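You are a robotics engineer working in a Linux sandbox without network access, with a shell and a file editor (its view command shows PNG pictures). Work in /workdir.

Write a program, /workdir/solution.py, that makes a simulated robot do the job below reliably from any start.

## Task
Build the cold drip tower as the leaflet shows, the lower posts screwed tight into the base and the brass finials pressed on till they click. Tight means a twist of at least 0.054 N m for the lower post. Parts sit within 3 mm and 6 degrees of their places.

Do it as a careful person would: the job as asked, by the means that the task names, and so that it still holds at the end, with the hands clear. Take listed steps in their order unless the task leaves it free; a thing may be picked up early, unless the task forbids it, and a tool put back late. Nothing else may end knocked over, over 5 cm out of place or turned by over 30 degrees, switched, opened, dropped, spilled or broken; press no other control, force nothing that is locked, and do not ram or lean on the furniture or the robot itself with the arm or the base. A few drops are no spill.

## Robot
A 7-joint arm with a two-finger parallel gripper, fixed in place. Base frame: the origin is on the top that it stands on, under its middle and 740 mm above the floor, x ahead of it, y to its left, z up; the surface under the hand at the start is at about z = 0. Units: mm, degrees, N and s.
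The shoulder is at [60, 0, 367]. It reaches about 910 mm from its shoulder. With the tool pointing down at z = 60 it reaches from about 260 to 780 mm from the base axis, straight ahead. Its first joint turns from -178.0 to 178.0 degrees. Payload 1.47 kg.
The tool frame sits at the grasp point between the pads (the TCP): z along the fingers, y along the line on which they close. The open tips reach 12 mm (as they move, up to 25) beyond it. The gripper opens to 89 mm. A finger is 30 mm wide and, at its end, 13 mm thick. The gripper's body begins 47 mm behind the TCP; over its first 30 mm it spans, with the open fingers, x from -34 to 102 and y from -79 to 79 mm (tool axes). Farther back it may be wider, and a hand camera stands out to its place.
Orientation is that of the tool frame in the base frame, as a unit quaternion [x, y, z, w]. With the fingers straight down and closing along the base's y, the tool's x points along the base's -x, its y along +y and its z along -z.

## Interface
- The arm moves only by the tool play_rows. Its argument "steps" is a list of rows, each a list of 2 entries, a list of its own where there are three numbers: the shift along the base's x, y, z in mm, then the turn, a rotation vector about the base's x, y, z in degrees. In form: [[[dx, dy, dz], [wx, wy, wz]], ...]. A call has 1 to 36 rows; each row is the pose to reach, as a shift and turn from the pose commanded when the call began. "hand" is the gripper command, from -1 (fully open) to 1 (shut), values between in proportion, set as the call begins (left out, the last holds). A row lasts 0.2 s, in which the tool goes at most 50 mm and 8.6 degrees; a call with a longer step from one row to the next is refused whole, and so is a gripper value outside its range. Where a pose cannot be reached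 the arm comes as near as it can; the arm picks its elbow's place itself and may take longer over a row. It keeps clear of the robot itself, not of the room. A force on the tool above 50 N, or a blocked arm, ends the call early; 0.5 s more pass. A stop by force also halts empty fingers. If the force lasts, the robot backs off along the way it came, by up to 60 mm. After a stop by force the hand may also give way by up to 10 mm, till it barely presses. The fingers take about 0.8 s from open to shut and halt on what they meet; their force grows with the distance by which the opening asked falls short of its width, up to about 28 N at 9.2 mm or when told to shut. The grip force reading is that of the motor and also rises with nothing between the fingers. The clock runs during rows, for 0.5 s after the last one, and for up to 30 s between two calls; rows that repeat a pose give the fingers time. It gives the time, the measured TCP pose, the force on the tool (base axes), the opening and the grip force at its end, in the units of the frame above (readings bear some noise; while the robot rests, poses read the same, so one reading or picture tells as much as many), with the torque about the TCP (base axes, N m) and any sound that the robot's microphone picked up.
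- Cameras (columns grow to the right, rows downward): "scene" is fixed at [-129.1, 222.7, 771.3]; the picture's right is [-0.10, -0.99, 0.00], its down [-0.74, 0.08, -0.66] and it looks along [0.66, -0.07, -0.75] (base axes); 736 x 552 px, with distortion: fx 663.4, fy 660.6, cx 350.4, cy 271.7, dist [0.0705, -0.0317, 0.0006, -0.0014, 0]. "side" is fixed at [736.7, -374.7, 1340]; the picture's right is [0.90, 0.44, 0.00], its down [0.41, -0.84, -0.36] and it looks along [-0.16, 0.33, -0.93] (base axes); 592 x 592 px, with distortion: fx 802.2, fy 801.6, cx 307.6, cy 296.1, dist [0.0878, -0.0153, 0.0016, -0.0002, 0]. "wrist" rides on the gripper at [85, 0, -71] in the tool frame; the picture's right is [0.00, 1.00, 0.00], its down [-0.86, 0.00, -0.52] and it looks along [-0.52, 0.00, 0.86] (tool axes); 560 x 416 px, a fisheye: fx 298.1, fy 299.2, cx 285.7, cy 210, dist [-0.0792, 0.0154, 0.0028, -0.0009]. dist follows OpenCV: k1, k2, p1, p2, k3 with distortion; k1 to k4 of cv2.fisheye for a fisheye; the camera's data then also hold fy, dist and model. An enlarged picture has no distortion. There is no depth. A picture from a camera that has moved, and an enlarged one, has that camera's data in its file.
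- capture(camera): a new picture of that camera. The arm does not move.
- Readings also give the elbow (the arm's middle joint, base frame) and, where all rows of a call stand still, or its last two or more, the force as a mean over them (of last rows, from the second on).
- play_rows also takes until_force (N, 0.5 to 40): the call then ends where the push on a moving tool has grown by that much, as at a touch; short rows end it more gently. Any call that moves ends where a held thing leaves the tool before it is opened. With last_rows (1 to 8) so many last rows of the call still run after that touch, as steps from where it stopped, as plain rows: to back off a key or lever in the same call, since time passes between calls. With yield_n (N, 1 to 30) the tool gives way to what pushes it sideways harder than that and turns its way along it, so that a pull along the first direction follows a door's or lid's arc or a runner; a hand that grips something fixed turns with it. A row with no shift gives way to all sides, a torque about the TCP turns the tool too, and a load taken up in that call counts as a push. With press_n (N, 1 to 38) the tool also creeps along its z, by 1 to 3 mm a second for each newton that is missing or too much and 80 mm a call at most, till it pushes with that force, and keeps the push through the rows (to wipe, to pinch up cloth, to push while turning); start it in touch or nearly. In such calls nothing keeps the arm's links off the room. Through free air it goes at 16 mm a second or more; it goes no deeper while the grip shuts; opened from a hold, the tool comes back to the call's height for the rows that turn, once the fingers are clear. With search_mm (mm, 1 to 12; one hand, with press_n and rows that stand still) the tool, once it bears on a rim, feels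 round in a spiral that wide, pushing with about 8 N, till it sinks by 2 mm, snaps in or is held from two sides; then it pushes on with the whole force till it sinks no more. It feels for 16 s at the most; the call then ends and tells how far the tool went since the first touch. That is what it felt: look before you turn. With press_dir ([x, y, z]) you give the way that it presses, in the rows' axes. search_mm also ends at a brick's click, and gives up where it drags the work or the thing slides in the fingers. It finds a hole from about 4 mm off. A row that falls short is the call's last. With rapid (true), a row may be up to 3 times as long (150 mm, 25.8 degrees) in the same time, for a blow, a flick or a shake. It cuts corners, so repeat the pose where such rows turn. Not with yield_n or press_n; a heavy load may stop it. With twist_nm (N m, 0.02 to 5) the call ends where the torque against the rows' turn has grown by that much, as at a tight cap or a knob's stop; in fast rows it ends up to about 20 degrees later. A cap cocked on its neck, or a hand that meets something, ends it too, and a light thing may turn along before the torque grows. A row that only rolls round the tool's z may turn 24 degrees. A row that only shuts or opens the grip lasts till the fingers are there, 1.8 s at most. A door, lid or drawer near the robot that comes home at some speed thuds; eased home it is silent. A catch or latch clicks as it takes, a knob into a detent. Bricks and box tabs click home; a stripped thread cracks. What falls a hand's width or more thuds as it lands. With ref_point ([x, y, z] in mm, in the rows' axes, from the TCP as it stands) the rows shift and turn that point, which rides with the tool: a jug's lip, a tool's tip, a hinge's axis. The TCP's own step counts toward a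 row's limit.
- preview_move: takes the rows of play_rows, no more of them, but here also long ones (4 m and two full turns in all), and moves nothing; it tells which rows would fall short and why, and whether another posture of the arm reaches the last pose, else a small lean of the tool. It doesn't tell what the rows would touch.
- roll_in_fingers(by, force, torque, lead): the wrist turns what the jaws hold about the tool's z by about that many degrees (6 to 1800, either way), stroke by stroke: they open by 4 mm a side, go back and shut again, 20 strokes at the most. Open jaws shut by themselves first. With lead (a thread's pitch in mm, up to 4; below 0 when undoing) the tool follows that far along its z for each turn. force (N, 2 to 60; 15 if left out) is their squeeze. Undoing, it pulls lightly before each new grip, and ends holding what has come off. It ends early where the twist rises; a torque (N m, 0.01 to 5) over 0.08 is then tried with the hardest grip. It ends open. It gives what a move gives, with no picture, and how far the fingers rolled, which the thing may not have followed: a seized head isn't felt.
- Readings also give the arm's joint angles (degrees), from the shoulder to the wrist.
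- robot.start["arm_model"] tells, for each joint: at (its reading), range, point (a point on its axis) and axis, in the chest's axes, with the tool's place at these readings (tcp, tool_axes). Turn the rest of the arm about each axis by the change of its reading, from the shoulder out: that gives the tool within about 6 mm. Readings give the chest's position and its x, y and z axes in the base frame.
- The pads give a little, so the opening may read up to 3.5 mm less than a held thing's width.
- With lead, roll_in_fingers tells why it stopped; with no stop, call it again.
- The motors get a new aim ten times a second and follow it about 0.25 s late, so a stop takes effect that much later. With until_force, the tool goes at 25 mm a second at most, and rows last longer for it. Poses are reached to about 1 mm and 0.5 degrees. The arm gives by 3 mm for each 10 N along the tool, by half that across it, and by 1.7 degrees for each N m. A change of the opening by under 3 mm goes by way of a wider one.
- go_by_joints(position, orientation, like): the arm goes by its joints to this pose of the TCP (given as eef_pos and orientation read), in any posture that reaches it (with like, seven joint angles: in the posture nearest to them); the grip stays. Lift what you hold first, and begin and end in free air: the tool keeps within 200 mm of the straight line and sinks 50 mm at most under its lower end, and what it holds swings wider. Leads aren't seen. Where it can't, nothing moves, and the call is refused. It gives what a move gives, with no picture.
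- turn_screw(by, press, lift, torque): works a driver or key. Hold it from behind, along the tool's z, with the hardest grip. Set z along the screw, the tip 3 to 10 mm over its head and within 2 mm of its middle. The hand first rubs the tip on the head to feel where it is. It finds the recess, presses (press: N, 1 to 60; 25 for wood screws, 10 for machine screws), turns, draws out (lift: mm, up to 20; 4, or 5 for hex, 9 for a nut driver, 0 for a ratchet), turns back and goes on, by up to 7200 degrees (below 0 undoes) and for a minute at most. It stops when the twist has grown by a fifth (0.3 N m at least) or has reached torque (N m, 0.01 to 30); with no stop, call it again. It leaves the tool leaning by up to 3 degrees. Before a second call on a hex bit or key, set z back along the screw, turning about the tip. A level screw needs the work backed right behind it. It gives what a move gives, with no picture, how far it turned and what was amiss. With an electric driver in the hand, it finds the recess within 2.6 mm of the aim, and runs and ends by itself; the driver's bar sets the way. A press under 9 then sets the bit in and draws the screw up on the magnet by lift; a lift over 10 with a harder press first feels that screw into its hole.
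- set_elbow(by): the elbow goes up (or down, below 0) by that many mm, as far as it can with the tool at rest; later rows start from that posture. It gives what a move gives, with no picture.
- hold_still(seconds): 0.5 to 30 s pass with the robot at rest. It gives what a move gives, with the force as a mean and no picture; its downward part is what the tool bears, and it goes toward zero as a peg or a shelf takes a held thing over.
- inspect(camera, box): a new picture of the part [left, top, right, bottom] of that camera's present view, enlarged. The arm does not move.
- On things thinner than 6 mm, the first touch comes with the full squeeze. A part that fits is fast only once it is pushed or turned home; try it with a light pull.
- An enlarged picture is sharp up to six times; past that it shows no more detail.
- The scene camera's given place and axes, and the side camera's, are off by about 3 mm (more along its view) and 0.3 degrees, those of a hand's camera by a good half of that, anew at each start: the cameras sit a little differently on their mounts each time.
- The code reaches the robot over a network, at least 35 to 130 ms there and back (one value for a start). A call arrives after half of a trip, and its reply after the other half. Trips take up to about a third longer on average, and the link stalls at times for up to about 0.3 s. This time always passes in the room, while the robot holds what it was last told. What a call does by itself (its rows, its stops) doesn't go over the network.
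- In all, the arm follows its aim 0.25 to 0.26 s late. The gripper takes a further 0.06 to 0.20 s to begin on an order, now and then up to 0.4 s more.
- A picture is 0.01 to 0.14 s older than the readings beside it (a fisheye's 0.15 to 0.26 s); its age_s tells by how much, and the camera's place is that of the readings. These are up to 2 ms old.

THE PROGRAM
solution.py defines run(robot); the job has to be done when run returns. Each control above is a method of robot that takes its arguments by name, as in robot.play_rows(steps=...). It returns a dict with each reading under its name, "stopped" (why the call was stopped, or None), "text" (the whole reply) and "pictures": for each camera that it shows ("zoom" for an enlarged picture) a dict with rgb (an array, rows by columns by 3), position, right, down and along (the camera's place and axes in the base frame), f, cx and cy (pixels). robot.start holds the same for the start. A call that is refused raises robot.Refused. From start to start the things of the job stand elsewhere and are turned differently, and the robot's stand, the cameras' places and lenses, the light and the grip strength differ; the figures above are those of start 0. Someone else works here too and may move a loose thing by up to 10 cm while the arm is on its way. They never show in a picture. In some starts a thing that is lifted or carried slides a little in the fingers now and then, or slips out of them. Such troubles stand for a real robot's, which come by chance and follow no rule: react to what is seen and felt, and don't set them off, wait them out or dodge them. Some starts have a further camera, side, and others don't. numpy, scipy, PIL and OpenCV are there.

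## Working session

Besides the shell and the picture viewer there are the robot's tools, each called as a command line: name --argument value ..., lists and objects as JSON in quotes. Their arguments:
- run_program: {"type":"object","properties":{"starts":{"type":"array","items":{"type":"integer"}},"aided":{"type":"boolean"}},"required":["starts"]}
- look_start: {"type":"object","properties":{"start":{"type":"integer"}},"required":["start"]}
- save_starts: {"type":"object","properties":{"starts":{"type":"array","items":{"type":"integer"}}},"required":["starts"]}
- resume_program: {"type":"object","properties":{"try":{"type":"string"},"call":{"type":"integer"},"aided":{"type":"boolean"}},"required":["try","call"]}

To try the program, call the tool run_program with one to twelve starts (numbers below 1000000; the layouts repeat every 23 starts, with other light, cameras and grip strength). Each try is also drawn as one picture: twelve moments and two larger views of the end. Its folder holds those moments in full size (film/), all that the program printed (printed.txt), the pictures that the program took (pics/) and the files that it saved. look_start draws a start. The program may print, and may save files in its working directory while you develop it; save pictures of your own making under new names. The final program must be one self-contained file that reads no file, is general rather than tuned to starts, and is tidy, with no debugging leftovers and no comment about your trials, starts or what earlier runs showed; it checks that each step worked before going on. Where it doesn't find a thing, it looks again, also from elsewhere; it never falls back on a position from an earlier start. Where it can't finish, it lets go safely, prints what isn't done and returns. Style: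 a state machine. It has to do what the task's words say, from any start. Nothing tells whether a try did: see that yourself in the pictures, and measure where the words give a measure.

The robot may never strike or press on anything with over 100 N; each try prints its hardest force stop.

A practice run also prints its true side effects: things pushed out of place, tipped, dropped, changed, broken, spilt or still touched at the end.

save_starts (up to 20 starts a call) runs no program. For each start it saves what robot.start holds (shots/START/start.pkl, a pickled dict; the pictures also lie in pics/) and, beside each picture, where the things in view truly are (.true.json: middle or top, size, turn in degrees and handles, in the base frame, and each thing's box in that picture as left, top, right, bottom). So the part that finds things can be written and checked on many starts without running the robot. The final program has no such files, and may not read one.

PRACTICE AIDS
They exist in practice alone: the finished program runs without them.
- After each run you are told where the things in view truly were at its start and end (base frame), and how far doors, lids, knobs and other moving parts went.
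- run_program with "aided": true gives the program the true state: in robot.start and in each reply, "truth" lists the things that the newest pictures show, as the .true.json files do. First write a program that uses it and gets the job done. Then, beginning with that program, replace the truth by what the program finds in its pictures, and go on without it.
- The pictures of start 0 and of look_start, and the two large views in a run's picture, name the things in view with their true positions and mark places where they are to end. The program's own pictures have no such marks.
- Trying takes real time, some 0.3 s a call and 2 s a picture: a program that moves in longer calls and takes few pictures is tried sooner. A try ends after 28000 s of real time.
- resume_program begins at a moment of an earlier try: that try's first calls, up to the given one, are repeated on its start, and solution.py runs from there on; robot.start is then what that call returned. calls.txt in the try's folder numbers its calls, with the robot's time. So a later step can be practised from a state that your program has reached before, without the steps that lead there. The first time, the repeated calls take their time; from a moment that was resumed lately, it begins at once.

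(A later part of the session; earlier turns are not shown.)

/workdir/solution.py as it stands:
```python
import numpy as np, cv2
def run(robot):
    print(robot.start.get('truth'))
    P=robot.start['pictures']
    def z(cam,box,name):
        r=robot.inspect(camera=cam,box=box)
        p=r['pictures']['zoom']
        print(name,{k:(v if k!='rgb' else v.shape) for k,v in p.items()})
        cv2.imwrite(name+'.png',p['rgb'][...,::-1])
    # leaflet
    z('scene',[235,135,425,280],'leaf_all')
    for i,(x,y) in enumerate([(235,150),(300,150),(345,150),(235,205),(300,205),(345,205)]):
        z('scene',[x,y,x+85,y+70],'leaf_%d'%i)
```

View /workdir/tmp/leaf.png

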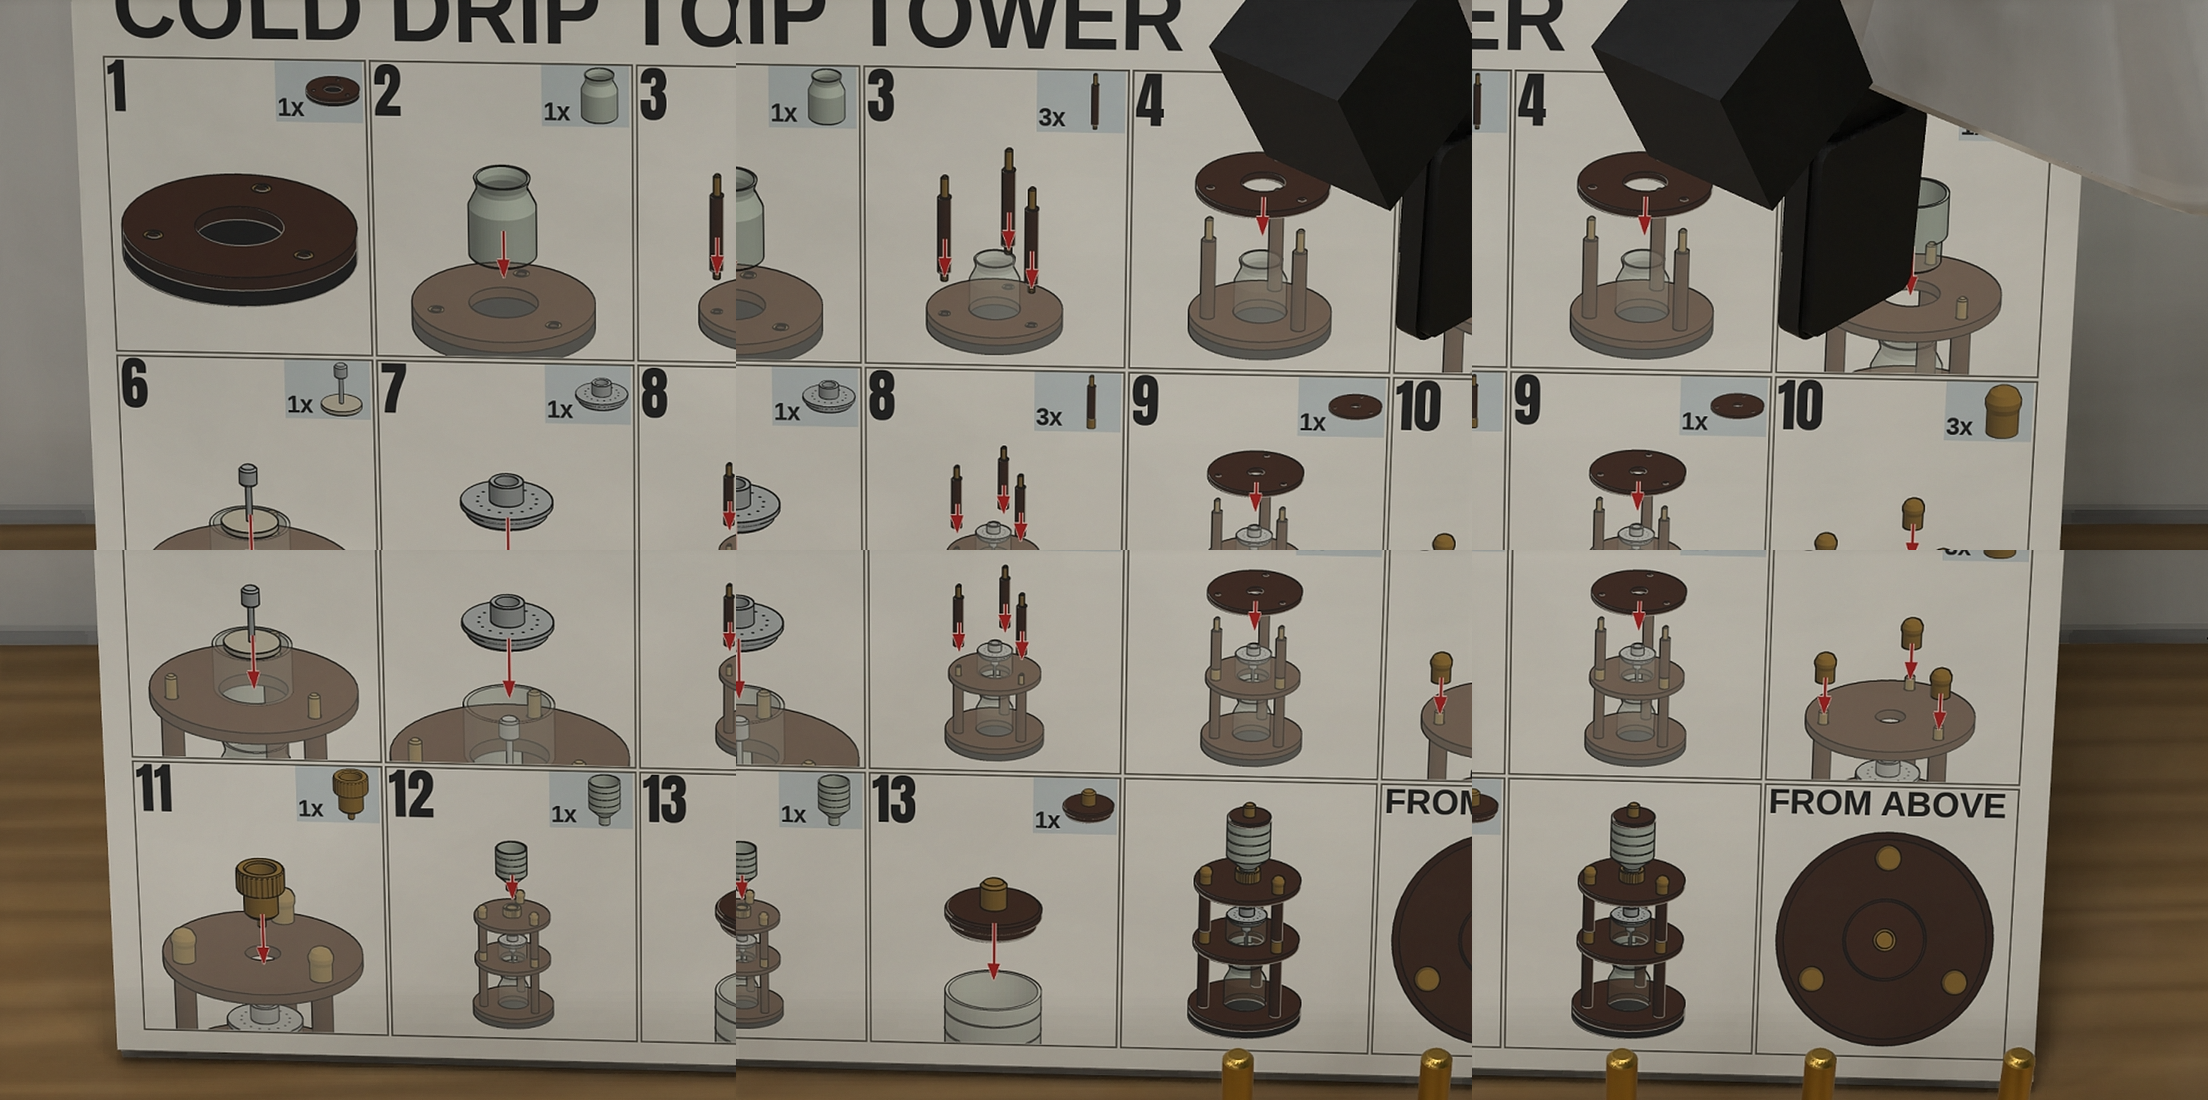

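View /workdir/tmp/m2.png

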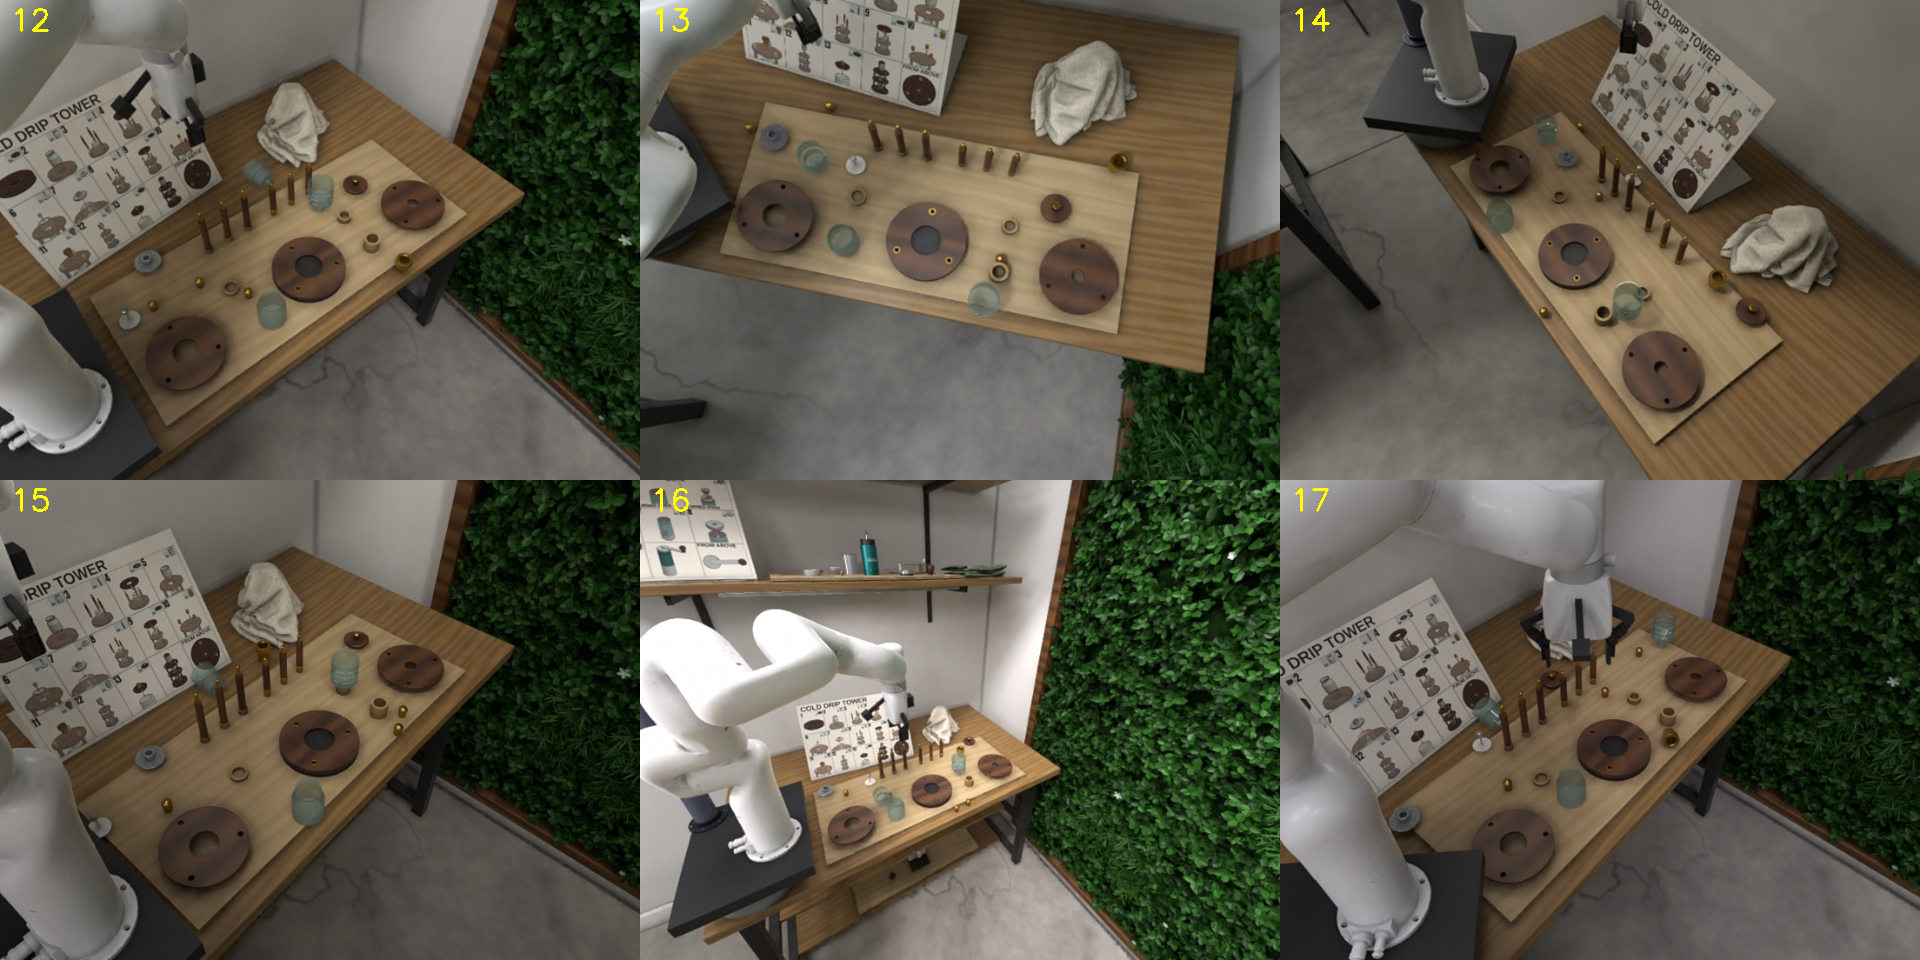

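View /workdir/tmp/m3.png

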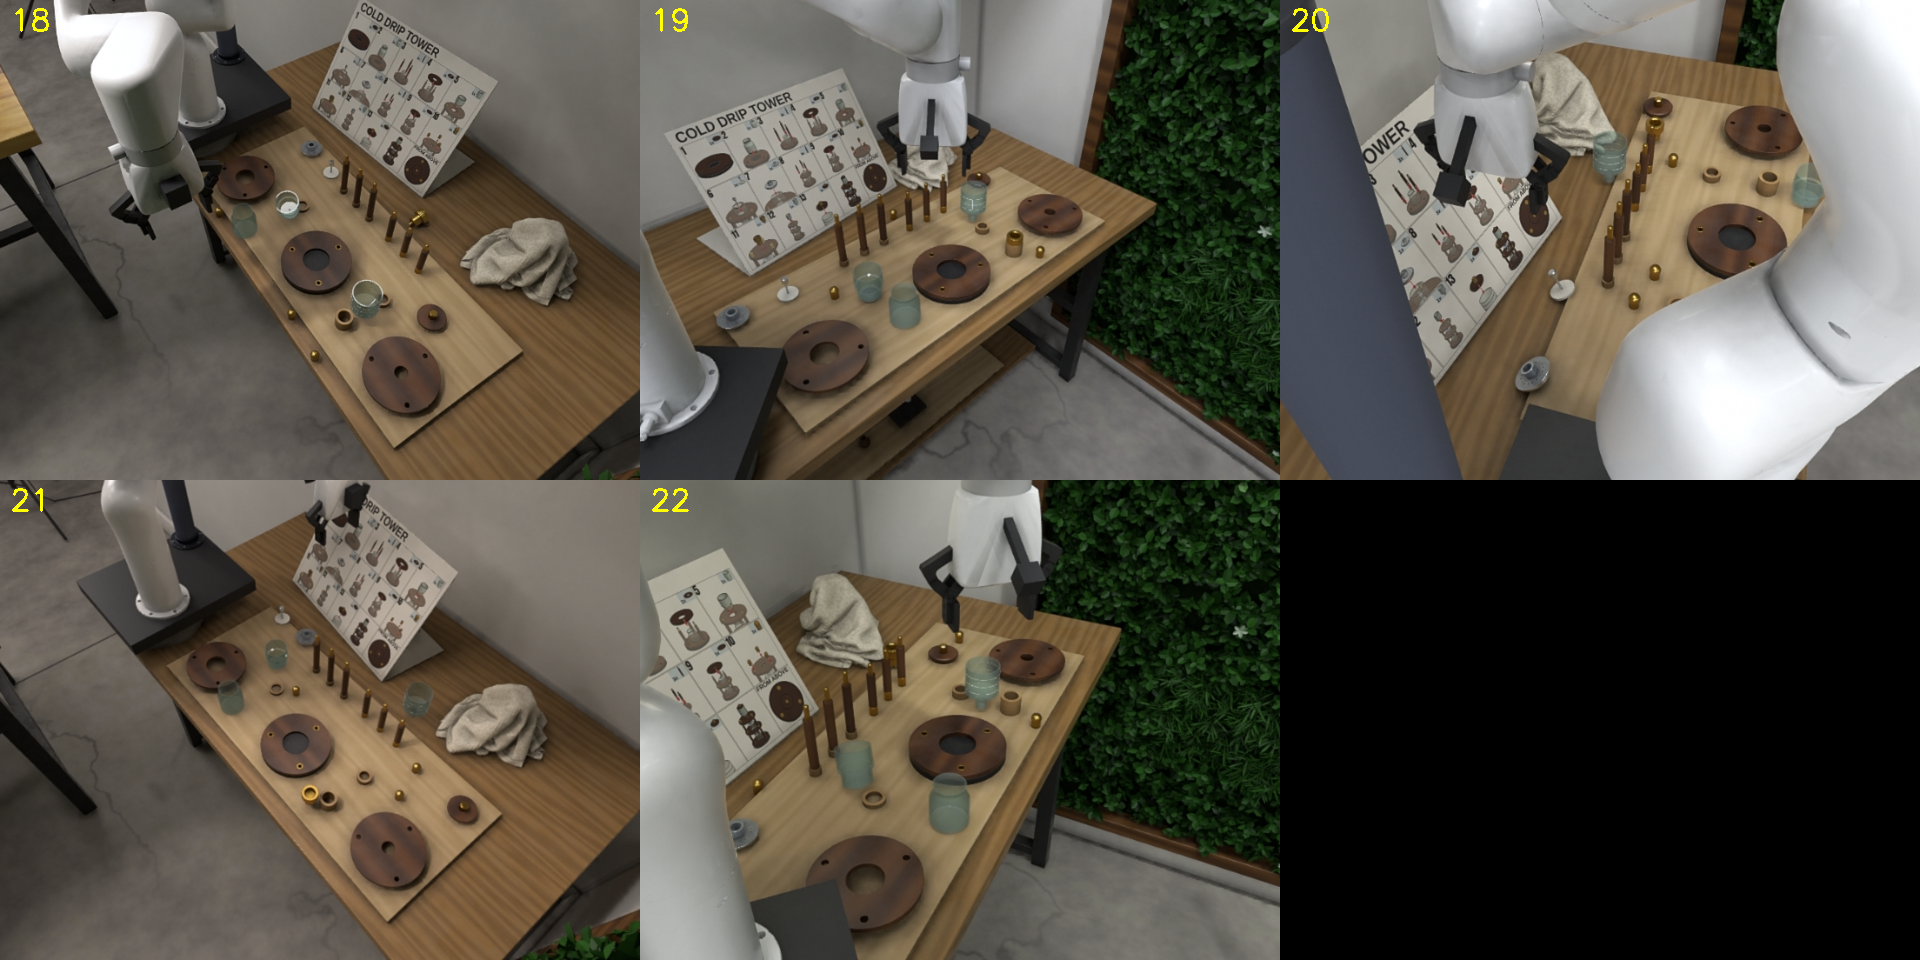

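View /workdir/runs/003_start11/film.png

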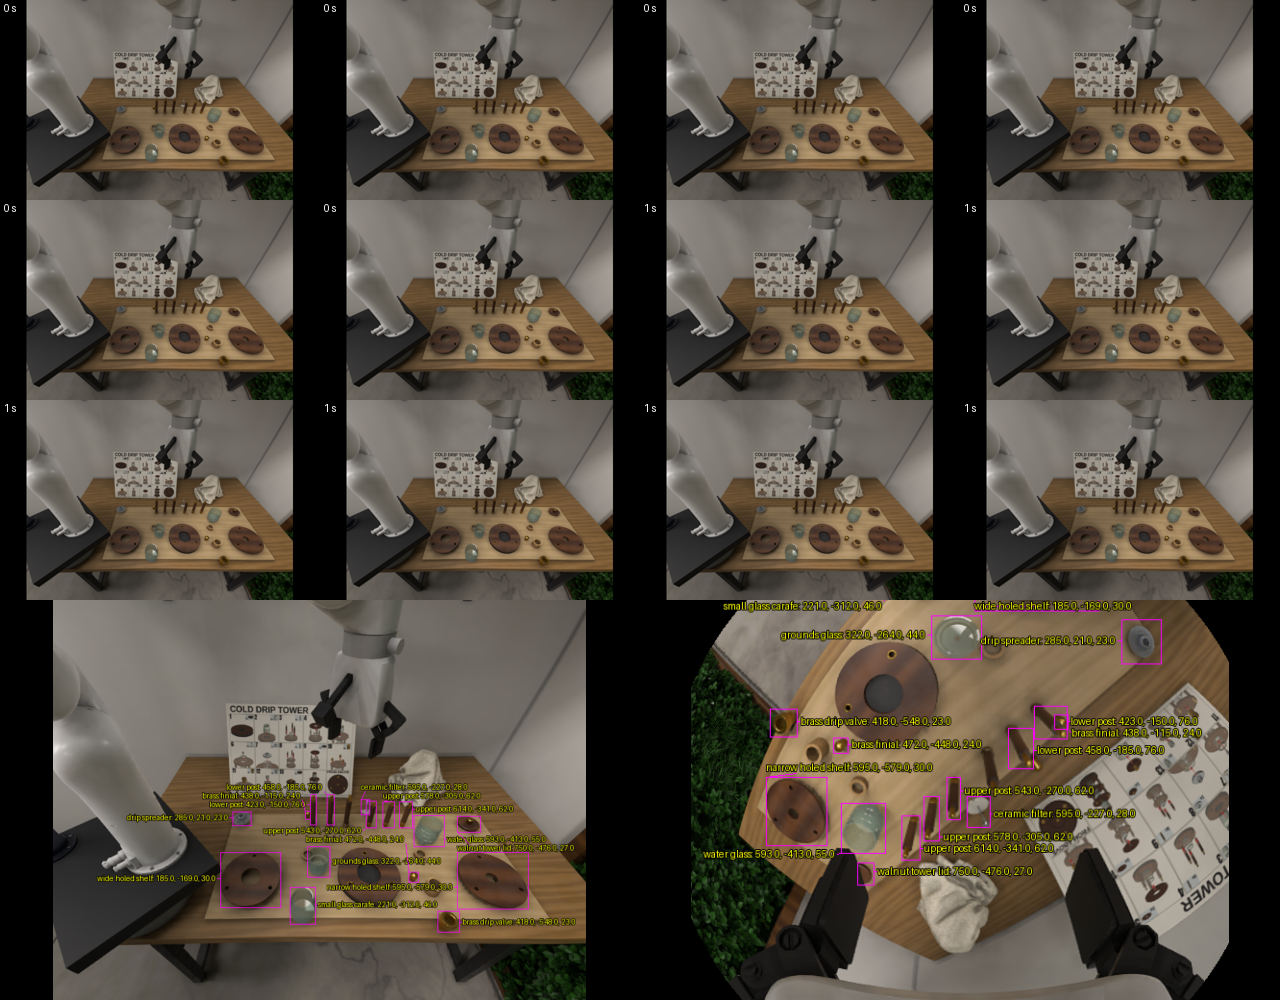

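```bash
mkdir -p /workdir/dev; cd /workdir; cat > dev/xlib.py <<'E'
import numpy as np, cv2, time, pickle
from scipy.spatial.transform import Rotation as Rot
np.set_printoptions(precision=2,suppress=True,linewidth=150)
def unit(v):
    v=np.asarray(v,float); return v/np.linalg.norm(v)
CAMP=np.array([85.,0,-71]); CAMA=unit([-0.5161,0,0.8565])
def toolR(yaw,tilt=0,roll=0):
    # tool x toward yaw, z down; tilt>0: z leans toward yaw
    return (Rot.from_euler('z',yaw,degrees=True)*Rot.from_euler('y',-tilt,degrees=True)*Rot.from_euler('x',180,degrees=True)*Rot.from_euler('z',roll,degrees=True)).as_matrix()
class X:
    def __init__(s,robot):
        s.r=robot; s.last=robot.start; s.hand=None; s.log=[]
    @property
    def p(s): return np.array(s.last['eef_pos'])
    @property
    def R(s): return Rot.from_quat(s.last['orientation']).as_matrix()
    def call(s,name,**k):
        t=time.time()
        r=getattr(s.r,name)(**k)
        if 'eef_pos' in r: s.last=r
        s.dt=time.time()-t
        return r
    def show(s,tag=''):
        l=s.last
        print(tag,'t',l['time_s'],'p',l['eef_pos'],'F',l['ft_force'],'T',l['torque'],'op',l['opening'],l['gripper_force'],'q',l['joint angles'],'stop',l['stopped'],'real %.1f'%s.dt)
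    def move(s,p=None,R=None,step=40,rstep=8,pad=0,**k):
        p=s.p if p is None else np.array(p,float); R=s.R if R is None else R
        while True:
            d=p-s.p; w=Rot.from_matrix(R@s.R.T).as_rotvec(degrees=True)
            n=max(1,int(np.ceil(max(np.linalg.norm(d)/step,np.linalg.norm(w)/rstep))))
            m=min(n,36-pad)
            rows=[[list(d*i/n),list(w*i/n)] for i in range(1,m+1)]
            r=s.call('play_rows',steps=rows+[rows[-1]]*pad,**k)
            if m==n or r['stopped']: return r
    def joints(s,p,R,like=None):
        k={} if like is None else {'like':list(like)}
        return s.call('go_by_joints',position=list(map(float,p)),orientation=list(Rot.from_matrix(R).as_quat()),**k)
    def grip(s,h,n=5):
        return s.call('play_rows',steps=[[[0,0,0],[0,0,0]]]*n,hand=h)
    def save(s,name,p,r=None):
        cv2.imwrite(name+'.png',p['rgb'][...,::-1])
        pickle.dump(dict(pic=p,state={k:v for k,v in s.last.items() if k!='pictures'},truth=(r or {}).get('truth')),open(name+'.pkl','wb'))
    def cap(s,name,cam='wrist'):
        r=s.call('capture',camera=cam); p=r['pictures'][cam]; s.save(name,p,r); return p
    def zoom(s,name,box,cam='wrist'):
        r=s.call('inspect',camera=cam,box=[int(round(b)) for b in box]); p=r['pictures']['zoom']; s.save(name,p,r); return p
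    def campose(s,target,dist,yaw,tilt):
        R=toolR(yaw,tilt); return np.array(target)-dist*R@CAMA-R@CAMP,R
    def zoomat(s,name,P,half,cam='wrist'):
        if cam=='wrist':
            R=s.R; c=dict(s.r.start['pictures']['wrist']); c['position']=s.p+R@CAMP; c['along']=R@CAMA; c['right']=R[:,1]; c['down']=np.cross(c['along'],c['right'])
        else: c=s.r.start['pictures'][cam]
        uv=project(c,np.array([P],float))[0]; h=half*c['f']/np.linalg.norm(np.array(P)-c['position'])
        H,W=c['rgb'].shape[:2]
        return s.zoom(name,[max(0,uv[0]-h*W/H),max(0,uv[1]-h),min(W,uv[0]+h*W/H),min(H,uv[1]+h)],cam)
def project(c,P):
    Q=(np.asarray(P,float)-c['position'])@np.array([c['right'],c['down'],c['along']]).T
    x,y=Q[...,0]/Q[...,2],Q[...,1]/Q[...,2]
    m=c.get('model')
    if m=='fisheye':
        r=np.hypot(Q[...,0],Q[...,1])+1e-12; t=np.arctan2(r,Q[...,2]); k=c['dist']
        td=t*(1+k[0]*t**2+k[1]*t**4+k[2]*t**6+k[3]*t**8); x,y=Q[...,0]/r*td,Q[...,1]/r*td
    elif m=='radial':
        k1,k2,p1,p2,k3=c['dist']; r2=x*x+y*y; g=1+k1*r2+k2*r2**2+k3*r2**3
        x,y=x*g+2*p1*x*y+p2*(r2+2*x*x),y*g+p1*(r2+2*y*y)+2*p2*x*y
    return np.stack([c['f']*x+c['cx'],c.get('fy',c['f'])*y+c['cy']],-1)
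E
cat > dev/e1.py <<'E'
def run(robot):
    x=X(robot)
    r=x.move(x.p+[0,0,60]); x.show('up'); print(r.keys(), r['pictures'].keys() if 'pictures' in r else None); print(r['text'])
    x.move([450,50,380]); x.show('mid')
    r=x.joints([450,50,380],toolR(0,0)); x.show('j'); print(r['text'])
    for i,(t,d,yaw,tilt) in enumerate([((300,80,12),420,10,31),((540,80,12),420,5,31),((760,80,12),420,0,40)]):
        p,R=x.campose(t,d,yaw,tilt); x.move(p,R); x.show('view%d'%i)
        c=x.cap('v%d'%i); print('cap',x.dt,{k:v for k,v in c.items() if k!='rgb'})
        c=x.zoom('z%d'%i,[140,40,420,250]); print('zoom',x.dt,{k:v for k,v in c.items() if k!='rgb'},c['rgb'].shape)
    # side views of gripper
    x.move([450,-50,250],toolR(0,0)); x.show()
    x.zoomat('g_scene',x.p+[0,0,60],120,'scene')
E
cat dev/xlib.py dev/e1.py > solution.py
```

```text
(no output)
```

run_program --starts '[2]' --aided true

```text
start 2: the program ran to its end; ended at 17 s after 14 calls; force stops 0; side effects: none; picture: runs/004_start2/film.png
truly, at the start (base frame, mm): upper post middle [575.0, 193.0, 62.0], turned 0.0 degrees; upper post middle [625.0, 193.0, 62.0], turned 0.0 degrees; upper post middle [675.0, 193.0, 62.0], turned 0.0 degrees; wide holed shelf middle [250.0, 11.0, 30.0], turned 0.0 degrees; narrow holed shelf middle [830.0, 11.0, 30.0], turned 0.0 degrees; small glass carafe middle [398.0, -64.0, 46.0], turned 30.0 degrees; grounds glass middle [397.0, 117.0, 43.0], turned -44.0 degrees; ceramic filter middle [205.0, 231.0, 34.0], turned 102.0 degrees; drip spreader middle [343.0, 224.0, 23.0], turned -59.0 degrees; brass drip valve middle [495.0, 310.0, 23.0], turned -170.0 degrees; water glass middle [679.0, -68.0, 55.0], turned 74.0 degrees;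 walnut tower lid middle [747.0, 183.0, 27.0], turned -26.0 degrees; lower post middle [405.0, 193.0, 76.0], turned 0.0 degrees; brass finial middle [441.0, 33.0, 24.0], turned 87.0 degrees; lower post middle [455.0, 193.0, 76.0], turned 0.0 degrees; brass finial middle [702.0, 59.0, 24.0], turned -45.0 degrees
truly, at the end (base frame, mm): upper post middle [575.0, 193.0, 62.0], turned 0.0 degrees; upper post middle [625.0, 193.0, 62.0], turned 0.0 degrees; upper post middle [675.0, 193.0, 62.0], turned 0.0 degrees; wide holed shelf middle [250.0, 11.0, 30.0], turned 0.0 degrees; narrow holed shelf middle [830.0, 11.0, 30.0], turned 0.0 degrees; small glass carafe middle [398.0, -64.0, 46.0], turned 30.0 degrees; grounds glass middle [397.0, 117.0, 43.0], turned -44.0 degrees; ceramic filter middle [205.0, 231.0, 34.0], turned 102.0 degrees; drip spreader middle [343.0, 224.0, 23.0], turned -59.0 degrees; brass drip valve middle [495.0, 310.0, 23.0], turned -170.0 degrees; water glass middle [679.0, -68.0, 55.0], turned 74.0 degrees; walnut tower lid middle [747.0, 183.0, 27.0], turned -26.0 degrees; lower post middle [405.0, 193.0, 76.0], turned 0.0 degrees; brass finial middle [441.0, 33.0, 24.0], turned 87.0 degrees; lower post middle [455.0, 193.0, 76.0], turned 0.0 degrees; brass finial middle [702.0, 59.0, 24.0], turned -45.0 degrees
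.1
joint angles: [-60.5, -32.8, 54.8, 123.7, 27.0, 77.9, -16.4]
elbow: [29.5, 136.5, 630.2]
chest position: [0.1, -0.0, 367.1]
chest axes: [[1.0, 0.0, 0.0], [0.0, 1.0, 0.0], [0.0, 0.0, 1.0]]
stops so far: 1
view0 t 9.7 p [263.9, 75.4, 325.4] F [-0.3, -1.0, 0.9] T [0.04, 0.04, -0.03] op 88.9 0.0 q [3.9, -105.1, 21.8, 179.9, 25.1, 74.1, -6.3] stop None real 3.7
cap 2.4865267276763916 {'position': array([299.4,  81.4, 429.4]), 'right': array([ 0.18, -0.98,  0.  ]), 'down': array([-0.98, -0.18,  0.  ]), 'along': array([-0., -0., -1.]), 'f': 298.1, 'cx': 285.7, 'cy': 210.0, 'fy': 299.2, 'dist': array([-0.08,  0.02,  0.  , -0.  ]), 'model': 'fisheye', 'age_s': 0.224}
zoom 2.1095101833343506 {'position': array([299.5,  81.3, 429.5]), 'right': array([ 0.18, -0.98,  0.  ]), 'down': array([-0.98, -0.18,  0.  ]), 'along': array([-0., -0., -1.]), 'f': 454.1, 'cx': 294.3, 'cy': 416.9, 'age_s': 0.228} (560, 560, 3)
view1 t 12.2 p [503.5, 75.5, 330.4] F [-0.6, 0.4, -0.4] T [0.01, -0.02, 0.01] op 88.9 0.0 q [-21.9, -24.6, 33.8, 149.0, 25.0, 22.7, -12.5] stop None real 2.5
cap 2.1456363201141357 {'position': array([540.9,  78.2, 434.2]), 'right': array([ 0.09, -1.  , -0.  ]), 'down': array([-1.  , -0.09,  0.01]), 'along': array([-0.01,  0.  , -1.  ]), 'f': 298.1, 'cx': 285.7, 'cy': 210.0, 'fy': 299.2, 'dist': array([-0.08,  0.02,  0.  , -0.  ]), 'model': 'fisheye', 'age_s': 0.236}
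zoom 1.9483106136322021 {'position': array([540.8,  78.3, 434.2]), 'right': array([ 0.09, -1.  , -0.  ]), 'down': array([-1.  , -0.09,  0.01]), 'along': array([-0.01,  0.  , -1.  ]), 'f': 454.1, 'cx': 294.3, 'cy': 416.9, 'age_s': 0.217} (560, 560, 3)
view2 t 14.3 p [678.6, 79.7, 318.8] F [-0.6, -1.2, 0.5] T [0.0, 0.01, -0.01] op 88.9 0.0 q [-35.5, 16.1, 42.4, 118.4, -53.2, 15.0, 49.5] stop None real 2.5
cap 1.999988079071045 {'position': array([698.6,  79.2, 427. ]), 'right': array([ 0., -1.,  0.]), 'down': array([-0.99, -0.  , -0.15]), 'along': array([ 0.15, -0.  , -0.99]), 'f': 298.1, 'cx': 285.7, 'cy': 210.0, 'fy': 299.2, 'dist': array([-0.08,  0.02,  0.  , -0.  ]), 'model': 'fisheye', 'age_s': 0.231}
zoom 1.7930309772491455 {'position': array([698.4,  79.1, 427.3]), 'right': array([ 0., -1.,  0.]), 'down': array([-0.99, -0.  , -0.15]), 'along': array([ 0.15, -0.  , -0.99]), 'f': 454.1, 'cx': 294.3, 'cy': 416.9, 'age_s': 0.214} (560, 560, 3)
 t 16.6 p [447.0, -49.9, 248.9] F [-0.5, 0.0, -0.3] T [0.01, -0.01, 0.01] op 88.9 0.0 q [-61.4, -15.0, 52.8, 140.2, 16.0, 49.9, -19.8] stop None real 1.6
```

```bash
cd /workdir; d=$(ls -d runs/* | tail -1); echo $d; cat $d/printed.txt | cut -c1-400; cat $d/calls.txt | cut -c1-200
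```

```text
runs/004_start2
up t 1.4 p [306.9, 290.7, 380.8] F [0.0, -1.1, -0.2] T [-0.04, -0.02, -0.01] op 88.9 0.1 q [42.1, -19.0, 6.6, 127.1, 2.2, 71.6, -132.3] stop stopped in row 2: the arm was blocked (hand on something outside); the commanded pose is now the measured one real 1.3
dict_keys(['stopped', 'text', 'time_s', 'eef_pos', 'orientation', 'ft_force', 'torque', 'opening', 'gripper_force', 'joint angles', 'elbow', "joints allow a turn about the tool's z of", 'the wrist leant on something, up to 14 N', 'chest position', 'chest axes', 'stops so far', 'stopped in row 2', 'truth', 'pictures']) dict_keys([])
time_s: 1.4
eef_pos: [306.9, 290.7, 380.8]
orientation: [0.0, 1.0, 0.001, 0.001]
ft_force: [0.0, -1.1, -0.2]
torque: [-0.04, -0.02, -0.01]
opening: 88.9
gripper_force: 0.1
joint angles: [42.1, -19.0, 6.6, 127.1, 2.2, 71.6, -132.3]
elbow: [22.3, -23.7, 658.5]
joints allow a turn about the tool's z of: [340.0, -50.0]
the wrist leant on something, up to 14 N
chest position: [0.1, -0.0, 367.1]
chest axes: [[1.0, 0.0, 0.0], [0.0, 1.0, -0.0001], [0.0, 0.0001, 1.0]]
stops so far: 1
stopped in row 2: the arm was blocked (hand on something outside); the commanded pose is now the measured one
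mid t 3.6 p [450.4, 51.9, 381.4] F [1.2, -0.2, -0.1] T [0.0, -0.01, -0.03] op 88.9 0.0 q [29.0, -17.4, -19.0, 124.8, -5.6, 71.7, -167.4] stop None real 2.1
j t 7.3 p [450.5, 49.8, 379.8] F [0.0, 0.4, 0.0] T [0.0, 0.0, 0.05] op 88.9 0.1 q [-60.5, -32.8, 54.8, 123.7, 27.0, 77.9, -16.4] stop None real 4.0
time_s: 7.3
eef_pos: [450.5, 49.8, 379.8]
orientation: [1.0, -0.001, 0.001, 0.0]
ft_force: [0.0, 0.4, 0.0]
torque: [0.0, 0.0, 0.05]
opening: 88.9
gripper_force: 0.1
joint angles: [-60.5, -32.8, 54.8, 123.7, 27.0, 77.9, -16.4]
elbow: [29.5, 136.5, 630.2]
chest position: [0.1, -0.0, 367.1]
chest axes: [[1.0, 0.0, 0.0], [0.0, 1.0, 0.0], [0.0, 0.0, 1.0]]
stops so far: 1
view0 t 9.7 p [263.9, 75.4, 325.4] F [-0.3, -1.0, 0.9] T [0.04, 0.04, -0.03] op 88.9 0.0 q [3.9, -105.1, 21.8, 179.9, 25.1, 74.1, -6.3] stop None real 3.7
cap 2.4865267276763916 {'position': array([299.4,  81.4, 429.4]), 'right': array([ 0.18, -0.98,  0.  ]), 'down': array([-0.98, -0.18,  0.  ]), 'along': array([-0., -0., -1.]), 'f': 298.1, 'cx': 285.7, 'cy': 210.0, 'fy': 299.2, 'dist': array([-0.08,  0.02,  0.  , -0.  ]), 'model': 'fisheye', 'age_s': 0.224}
zoom 2.1095101833343506 {'position': array([299.5,  81.3, 429.5]), 'right': array([ 0.18, -0.98,  0.  ]), 'down': array([-0.98, -0.18,  0.  ]), 'along': array([-0., -0., -1.]), 'f': 454.1, 'cx': 294.3, 'cy': 416.9, 'age_s': 0.228} (560, 560, 3)
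view1 t 12.2 p [503.5, 75.5, 330.4] F [-0.6, 0.4, -0.4] T [0.01, -0.02, 0.01] op 88.9 0.0 q [-21.9, -24.6, 33.8, 149.0, 25.0, 22.7, -12.5] stop None real 2.5
cap 2.1456363201141357 {'position': array([540.9,  78.2, 434.2]), 'right': array([ 0.09, -1.  , -0.  ]), 'down': array([-1.  , -0.09,  0.01]), 'along': array([-0.01,  0.  , -1.  ]), 'f': 298.1, 'cx': 285.7, 'cy': 210.0, 'fy': 299.2, 'dist': array([-0.08,  0.02,  0.  , -0.  ]), 'model': 'fisheye', 'age_s': 0.236}
zoom 1.9483106136322021 {'position': array([540.8,  78.3, 434.2]), 'right': array([ 0.09, -1.  , -0.  ]), 'down': array([-1.  , -0.09,  0.01]), 'along': array([-0.01,  0.  , -1.  ]), 'f': 454.1, 'cx': 294.3, 'cy': 416.9, 'age_s': 0.217} (560, 560, 3)
view2 t 14.3 p [678.6, 79.7, 318.8] F [-0.6, -1.2, 0.5] T [0.0, 0.01, -0.01] op 88.9 0.0 q [-35.5, 16.1, 42.4, 118.4, -53.2, 15.0, 49.5] stop None real 2.5
cap 1.999988079071045 {'position': array([698.6,  79.2, 427. ]), 'right': array([ 0., -1.,  0.]), 'down': array([-0.99, -0.  , -0.15]), 'along': array([ 0.15, -0.  , -0.99]), 'f': 298.1, 'cx': 285.7, 'cy': 210.0, 'fy': 299.2, 'dist': array([-0.08,  0.02,  0.  , -0.  ]), 'model': 'fisheye', 'age_s': 0.231}
zoom 1.7930309772491455 {'position': array([698.4,  79.1, 427.3]), 'right': array([ 0., -1.,  0.]), 'down': array([-0.99, -0.  , -0.15]), 'along': array([ 0.15, -0.  , -0.99]), 'f': 454.1, 'cx': 294.3, 'cy': 416.9, 'age_s': 0.214} (560, 560, 3)
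 t 16.6 p [447.0, -49.9, 248.9] F [-0.5, 0.0, -0.3] T [0.01, -0.01, 0.01] op 88.9 0.0 q [-61.4, -15.0, 52.8, 140.2, 16.0, 49.9, -19.8] stop None real 1.6
1 1.4 s play_rows
2 3.6 s play_rows
3 7.3 s go_by_joints
4 9.7 s play_rows
5 9.8 s capture
6 10.0 s inspect
7 12.2 s play_rows
8 12.3 s capture
9 12.4 s inspect
10 14.3 s play_rows
11 14.4 s capture
12 14.5 s inspect
13 16.6 s play_rows
14 16.8 s inspect
```

```bash
cd /workdir; cat > dev/mont.py <<'E'
import sys,cv2,numpy as np,glob,os
# mont.py cols size files...
cols=int(sys.argv[1]); S=int(sys.argv[2]); ims=[]
for f in sys.argv[3:]:
    im=cv2.imread(f); k=S/max(im.shape[:2]); im=cv2.resize(im,None,fx=k,fy=k,interpolation=cv2.INTER_AREA if k<1 else cv2.INTER_CUBIC)
    cv2.putText(im,os.path.basename(f)[:-4],(4,16),0,.55,(0,255,255),1,cv2.LINE_AA); ims.append(im)
H=max(i.shape[0] for i in ims); W=max(i.shape[1] for i in ims)
ims=[cv2.copyMakeBorder(i,0,H-i.shape[0],0,W-i.shape[1],0) for i in ims]
while len(ims)%cols: ims.append(ims[0]*0)
cv2.imwrite('/workdir/tmp/m.png',np.vstack([np.hstack(ims[i:i+cols]) for i in range(0,len(ims),cols)]))
E
d=runs/004_start2; python3 dev/mont.py 3 560 $d/v?.png $d/z?.png
```

```text
(no output)
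```

View /workdir/tmp/m.png

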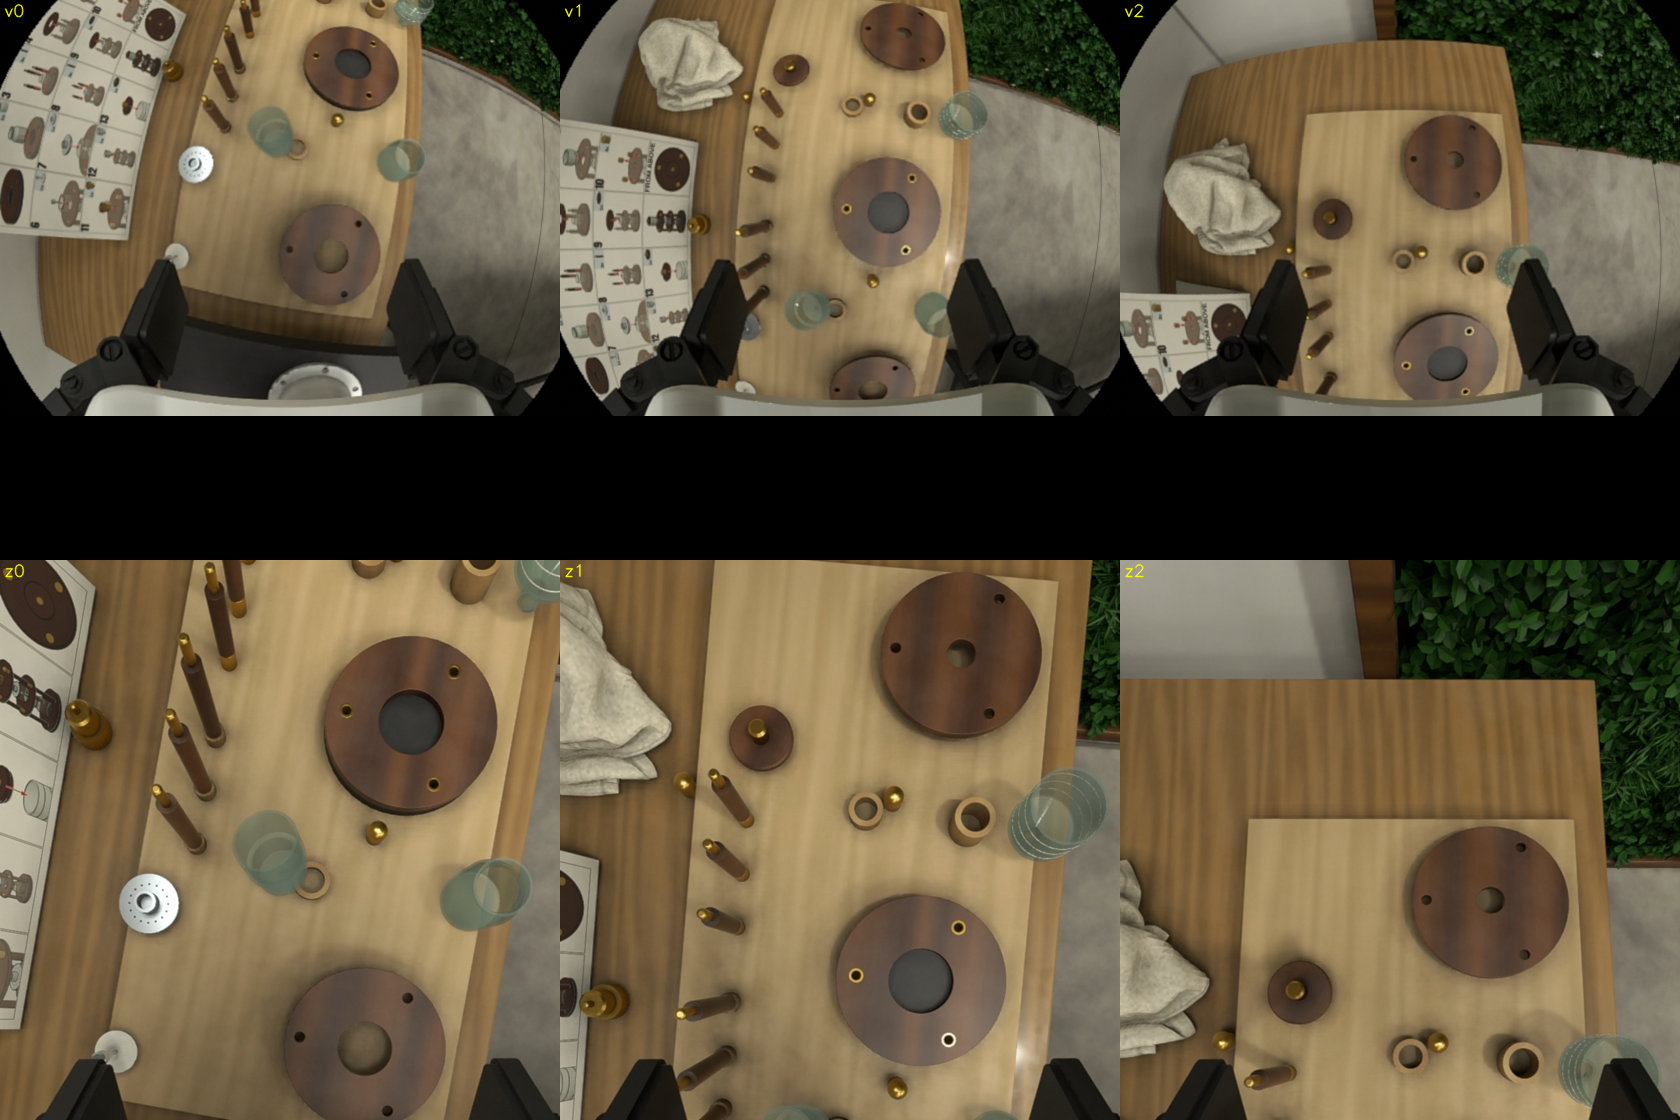

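```bash
cd /workdir; cat > dev/e2.py <<'E'
def run(robot):
    x=X(robot)
    x.move([420,0,330]); x.show('mid')
    x.move([420,-20,330],toolR(-90,0)); x.show('mid')
    # gripper seen by the scene camera
    c=robot.start['pictures']['scene']; P=np.array([400,-60,300.])
    v=unit(c['position']-P); zt=unit(np.array([0,0,-1.])-v*(-v[2]))
    R=np.array([-v,np.cross(zt,-v),zt]).T
    R1=np.array([v,np.cross(zt,v),zt]).T
    x.move(P,R1); x.show('g')
    for h in (-1,-0.33,0.33,1):
        x.grip(h); x.show('grip'); x.zoomat('g%+.2f'%h,x.p-40*x.R[:,2],90,'scene')
    R2=R1@Rot.from_euler('z',-90,degrees=True).as_matrix()
    x.move(P,R2); x.show('g2'); x.zoomat('gs',x.p-70*x.R[:,2],130,'scene'); x.zoomat('gs2',x.p-10*x.R[:,2],50,'scene')
    x.grip(-1)
    x.move([420,-20,330],toolR(0,0)); x.show('mid')
    T={t['name']:t for t in robot.start['truth']}
    for name,tg,half,yaw,tilt,d in [('narrow',(830,11,30),80,0,85,300),('lid',(865,184,27),35,10,85,330),('water',(638,287,43),55,20,75,330),('valve',(659,-38,35),35,-10,85,300),
        ('base',(540,50,25),85,0,80,330),('upper',(675,193,62),60,20,85,330),('lower',(505,193,76),70,50,85,300),('finial',(428,112,24),20,70,80,280),('grounds',(330,132,44),45,80,80,280),('spreader',(310,241,23),35,85,70,330),('filter',(218,235,34),35,100,75,330),('carafe',(361,-22,46),45,80,80,280),('wide',(250,11,30),80,110,75,300)]:
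        p,R=x.campose(tg,d,yaw,tilt)
        x.move(p,R); x.show(name); x.zoomat('p_'+name,tg,half)
    x.move([400,-50,330],toolR(60,60)); x.move([400,-0,400],toolR(70,115)); x.show('up'); x.cap('room0')
    x.move([520,-0,300],toolR(70,115)); x.show('up'); x.cap('room1')
E
cat dev/xlib.py dev/e2.py > solution.py
```

```text
(no output)
```

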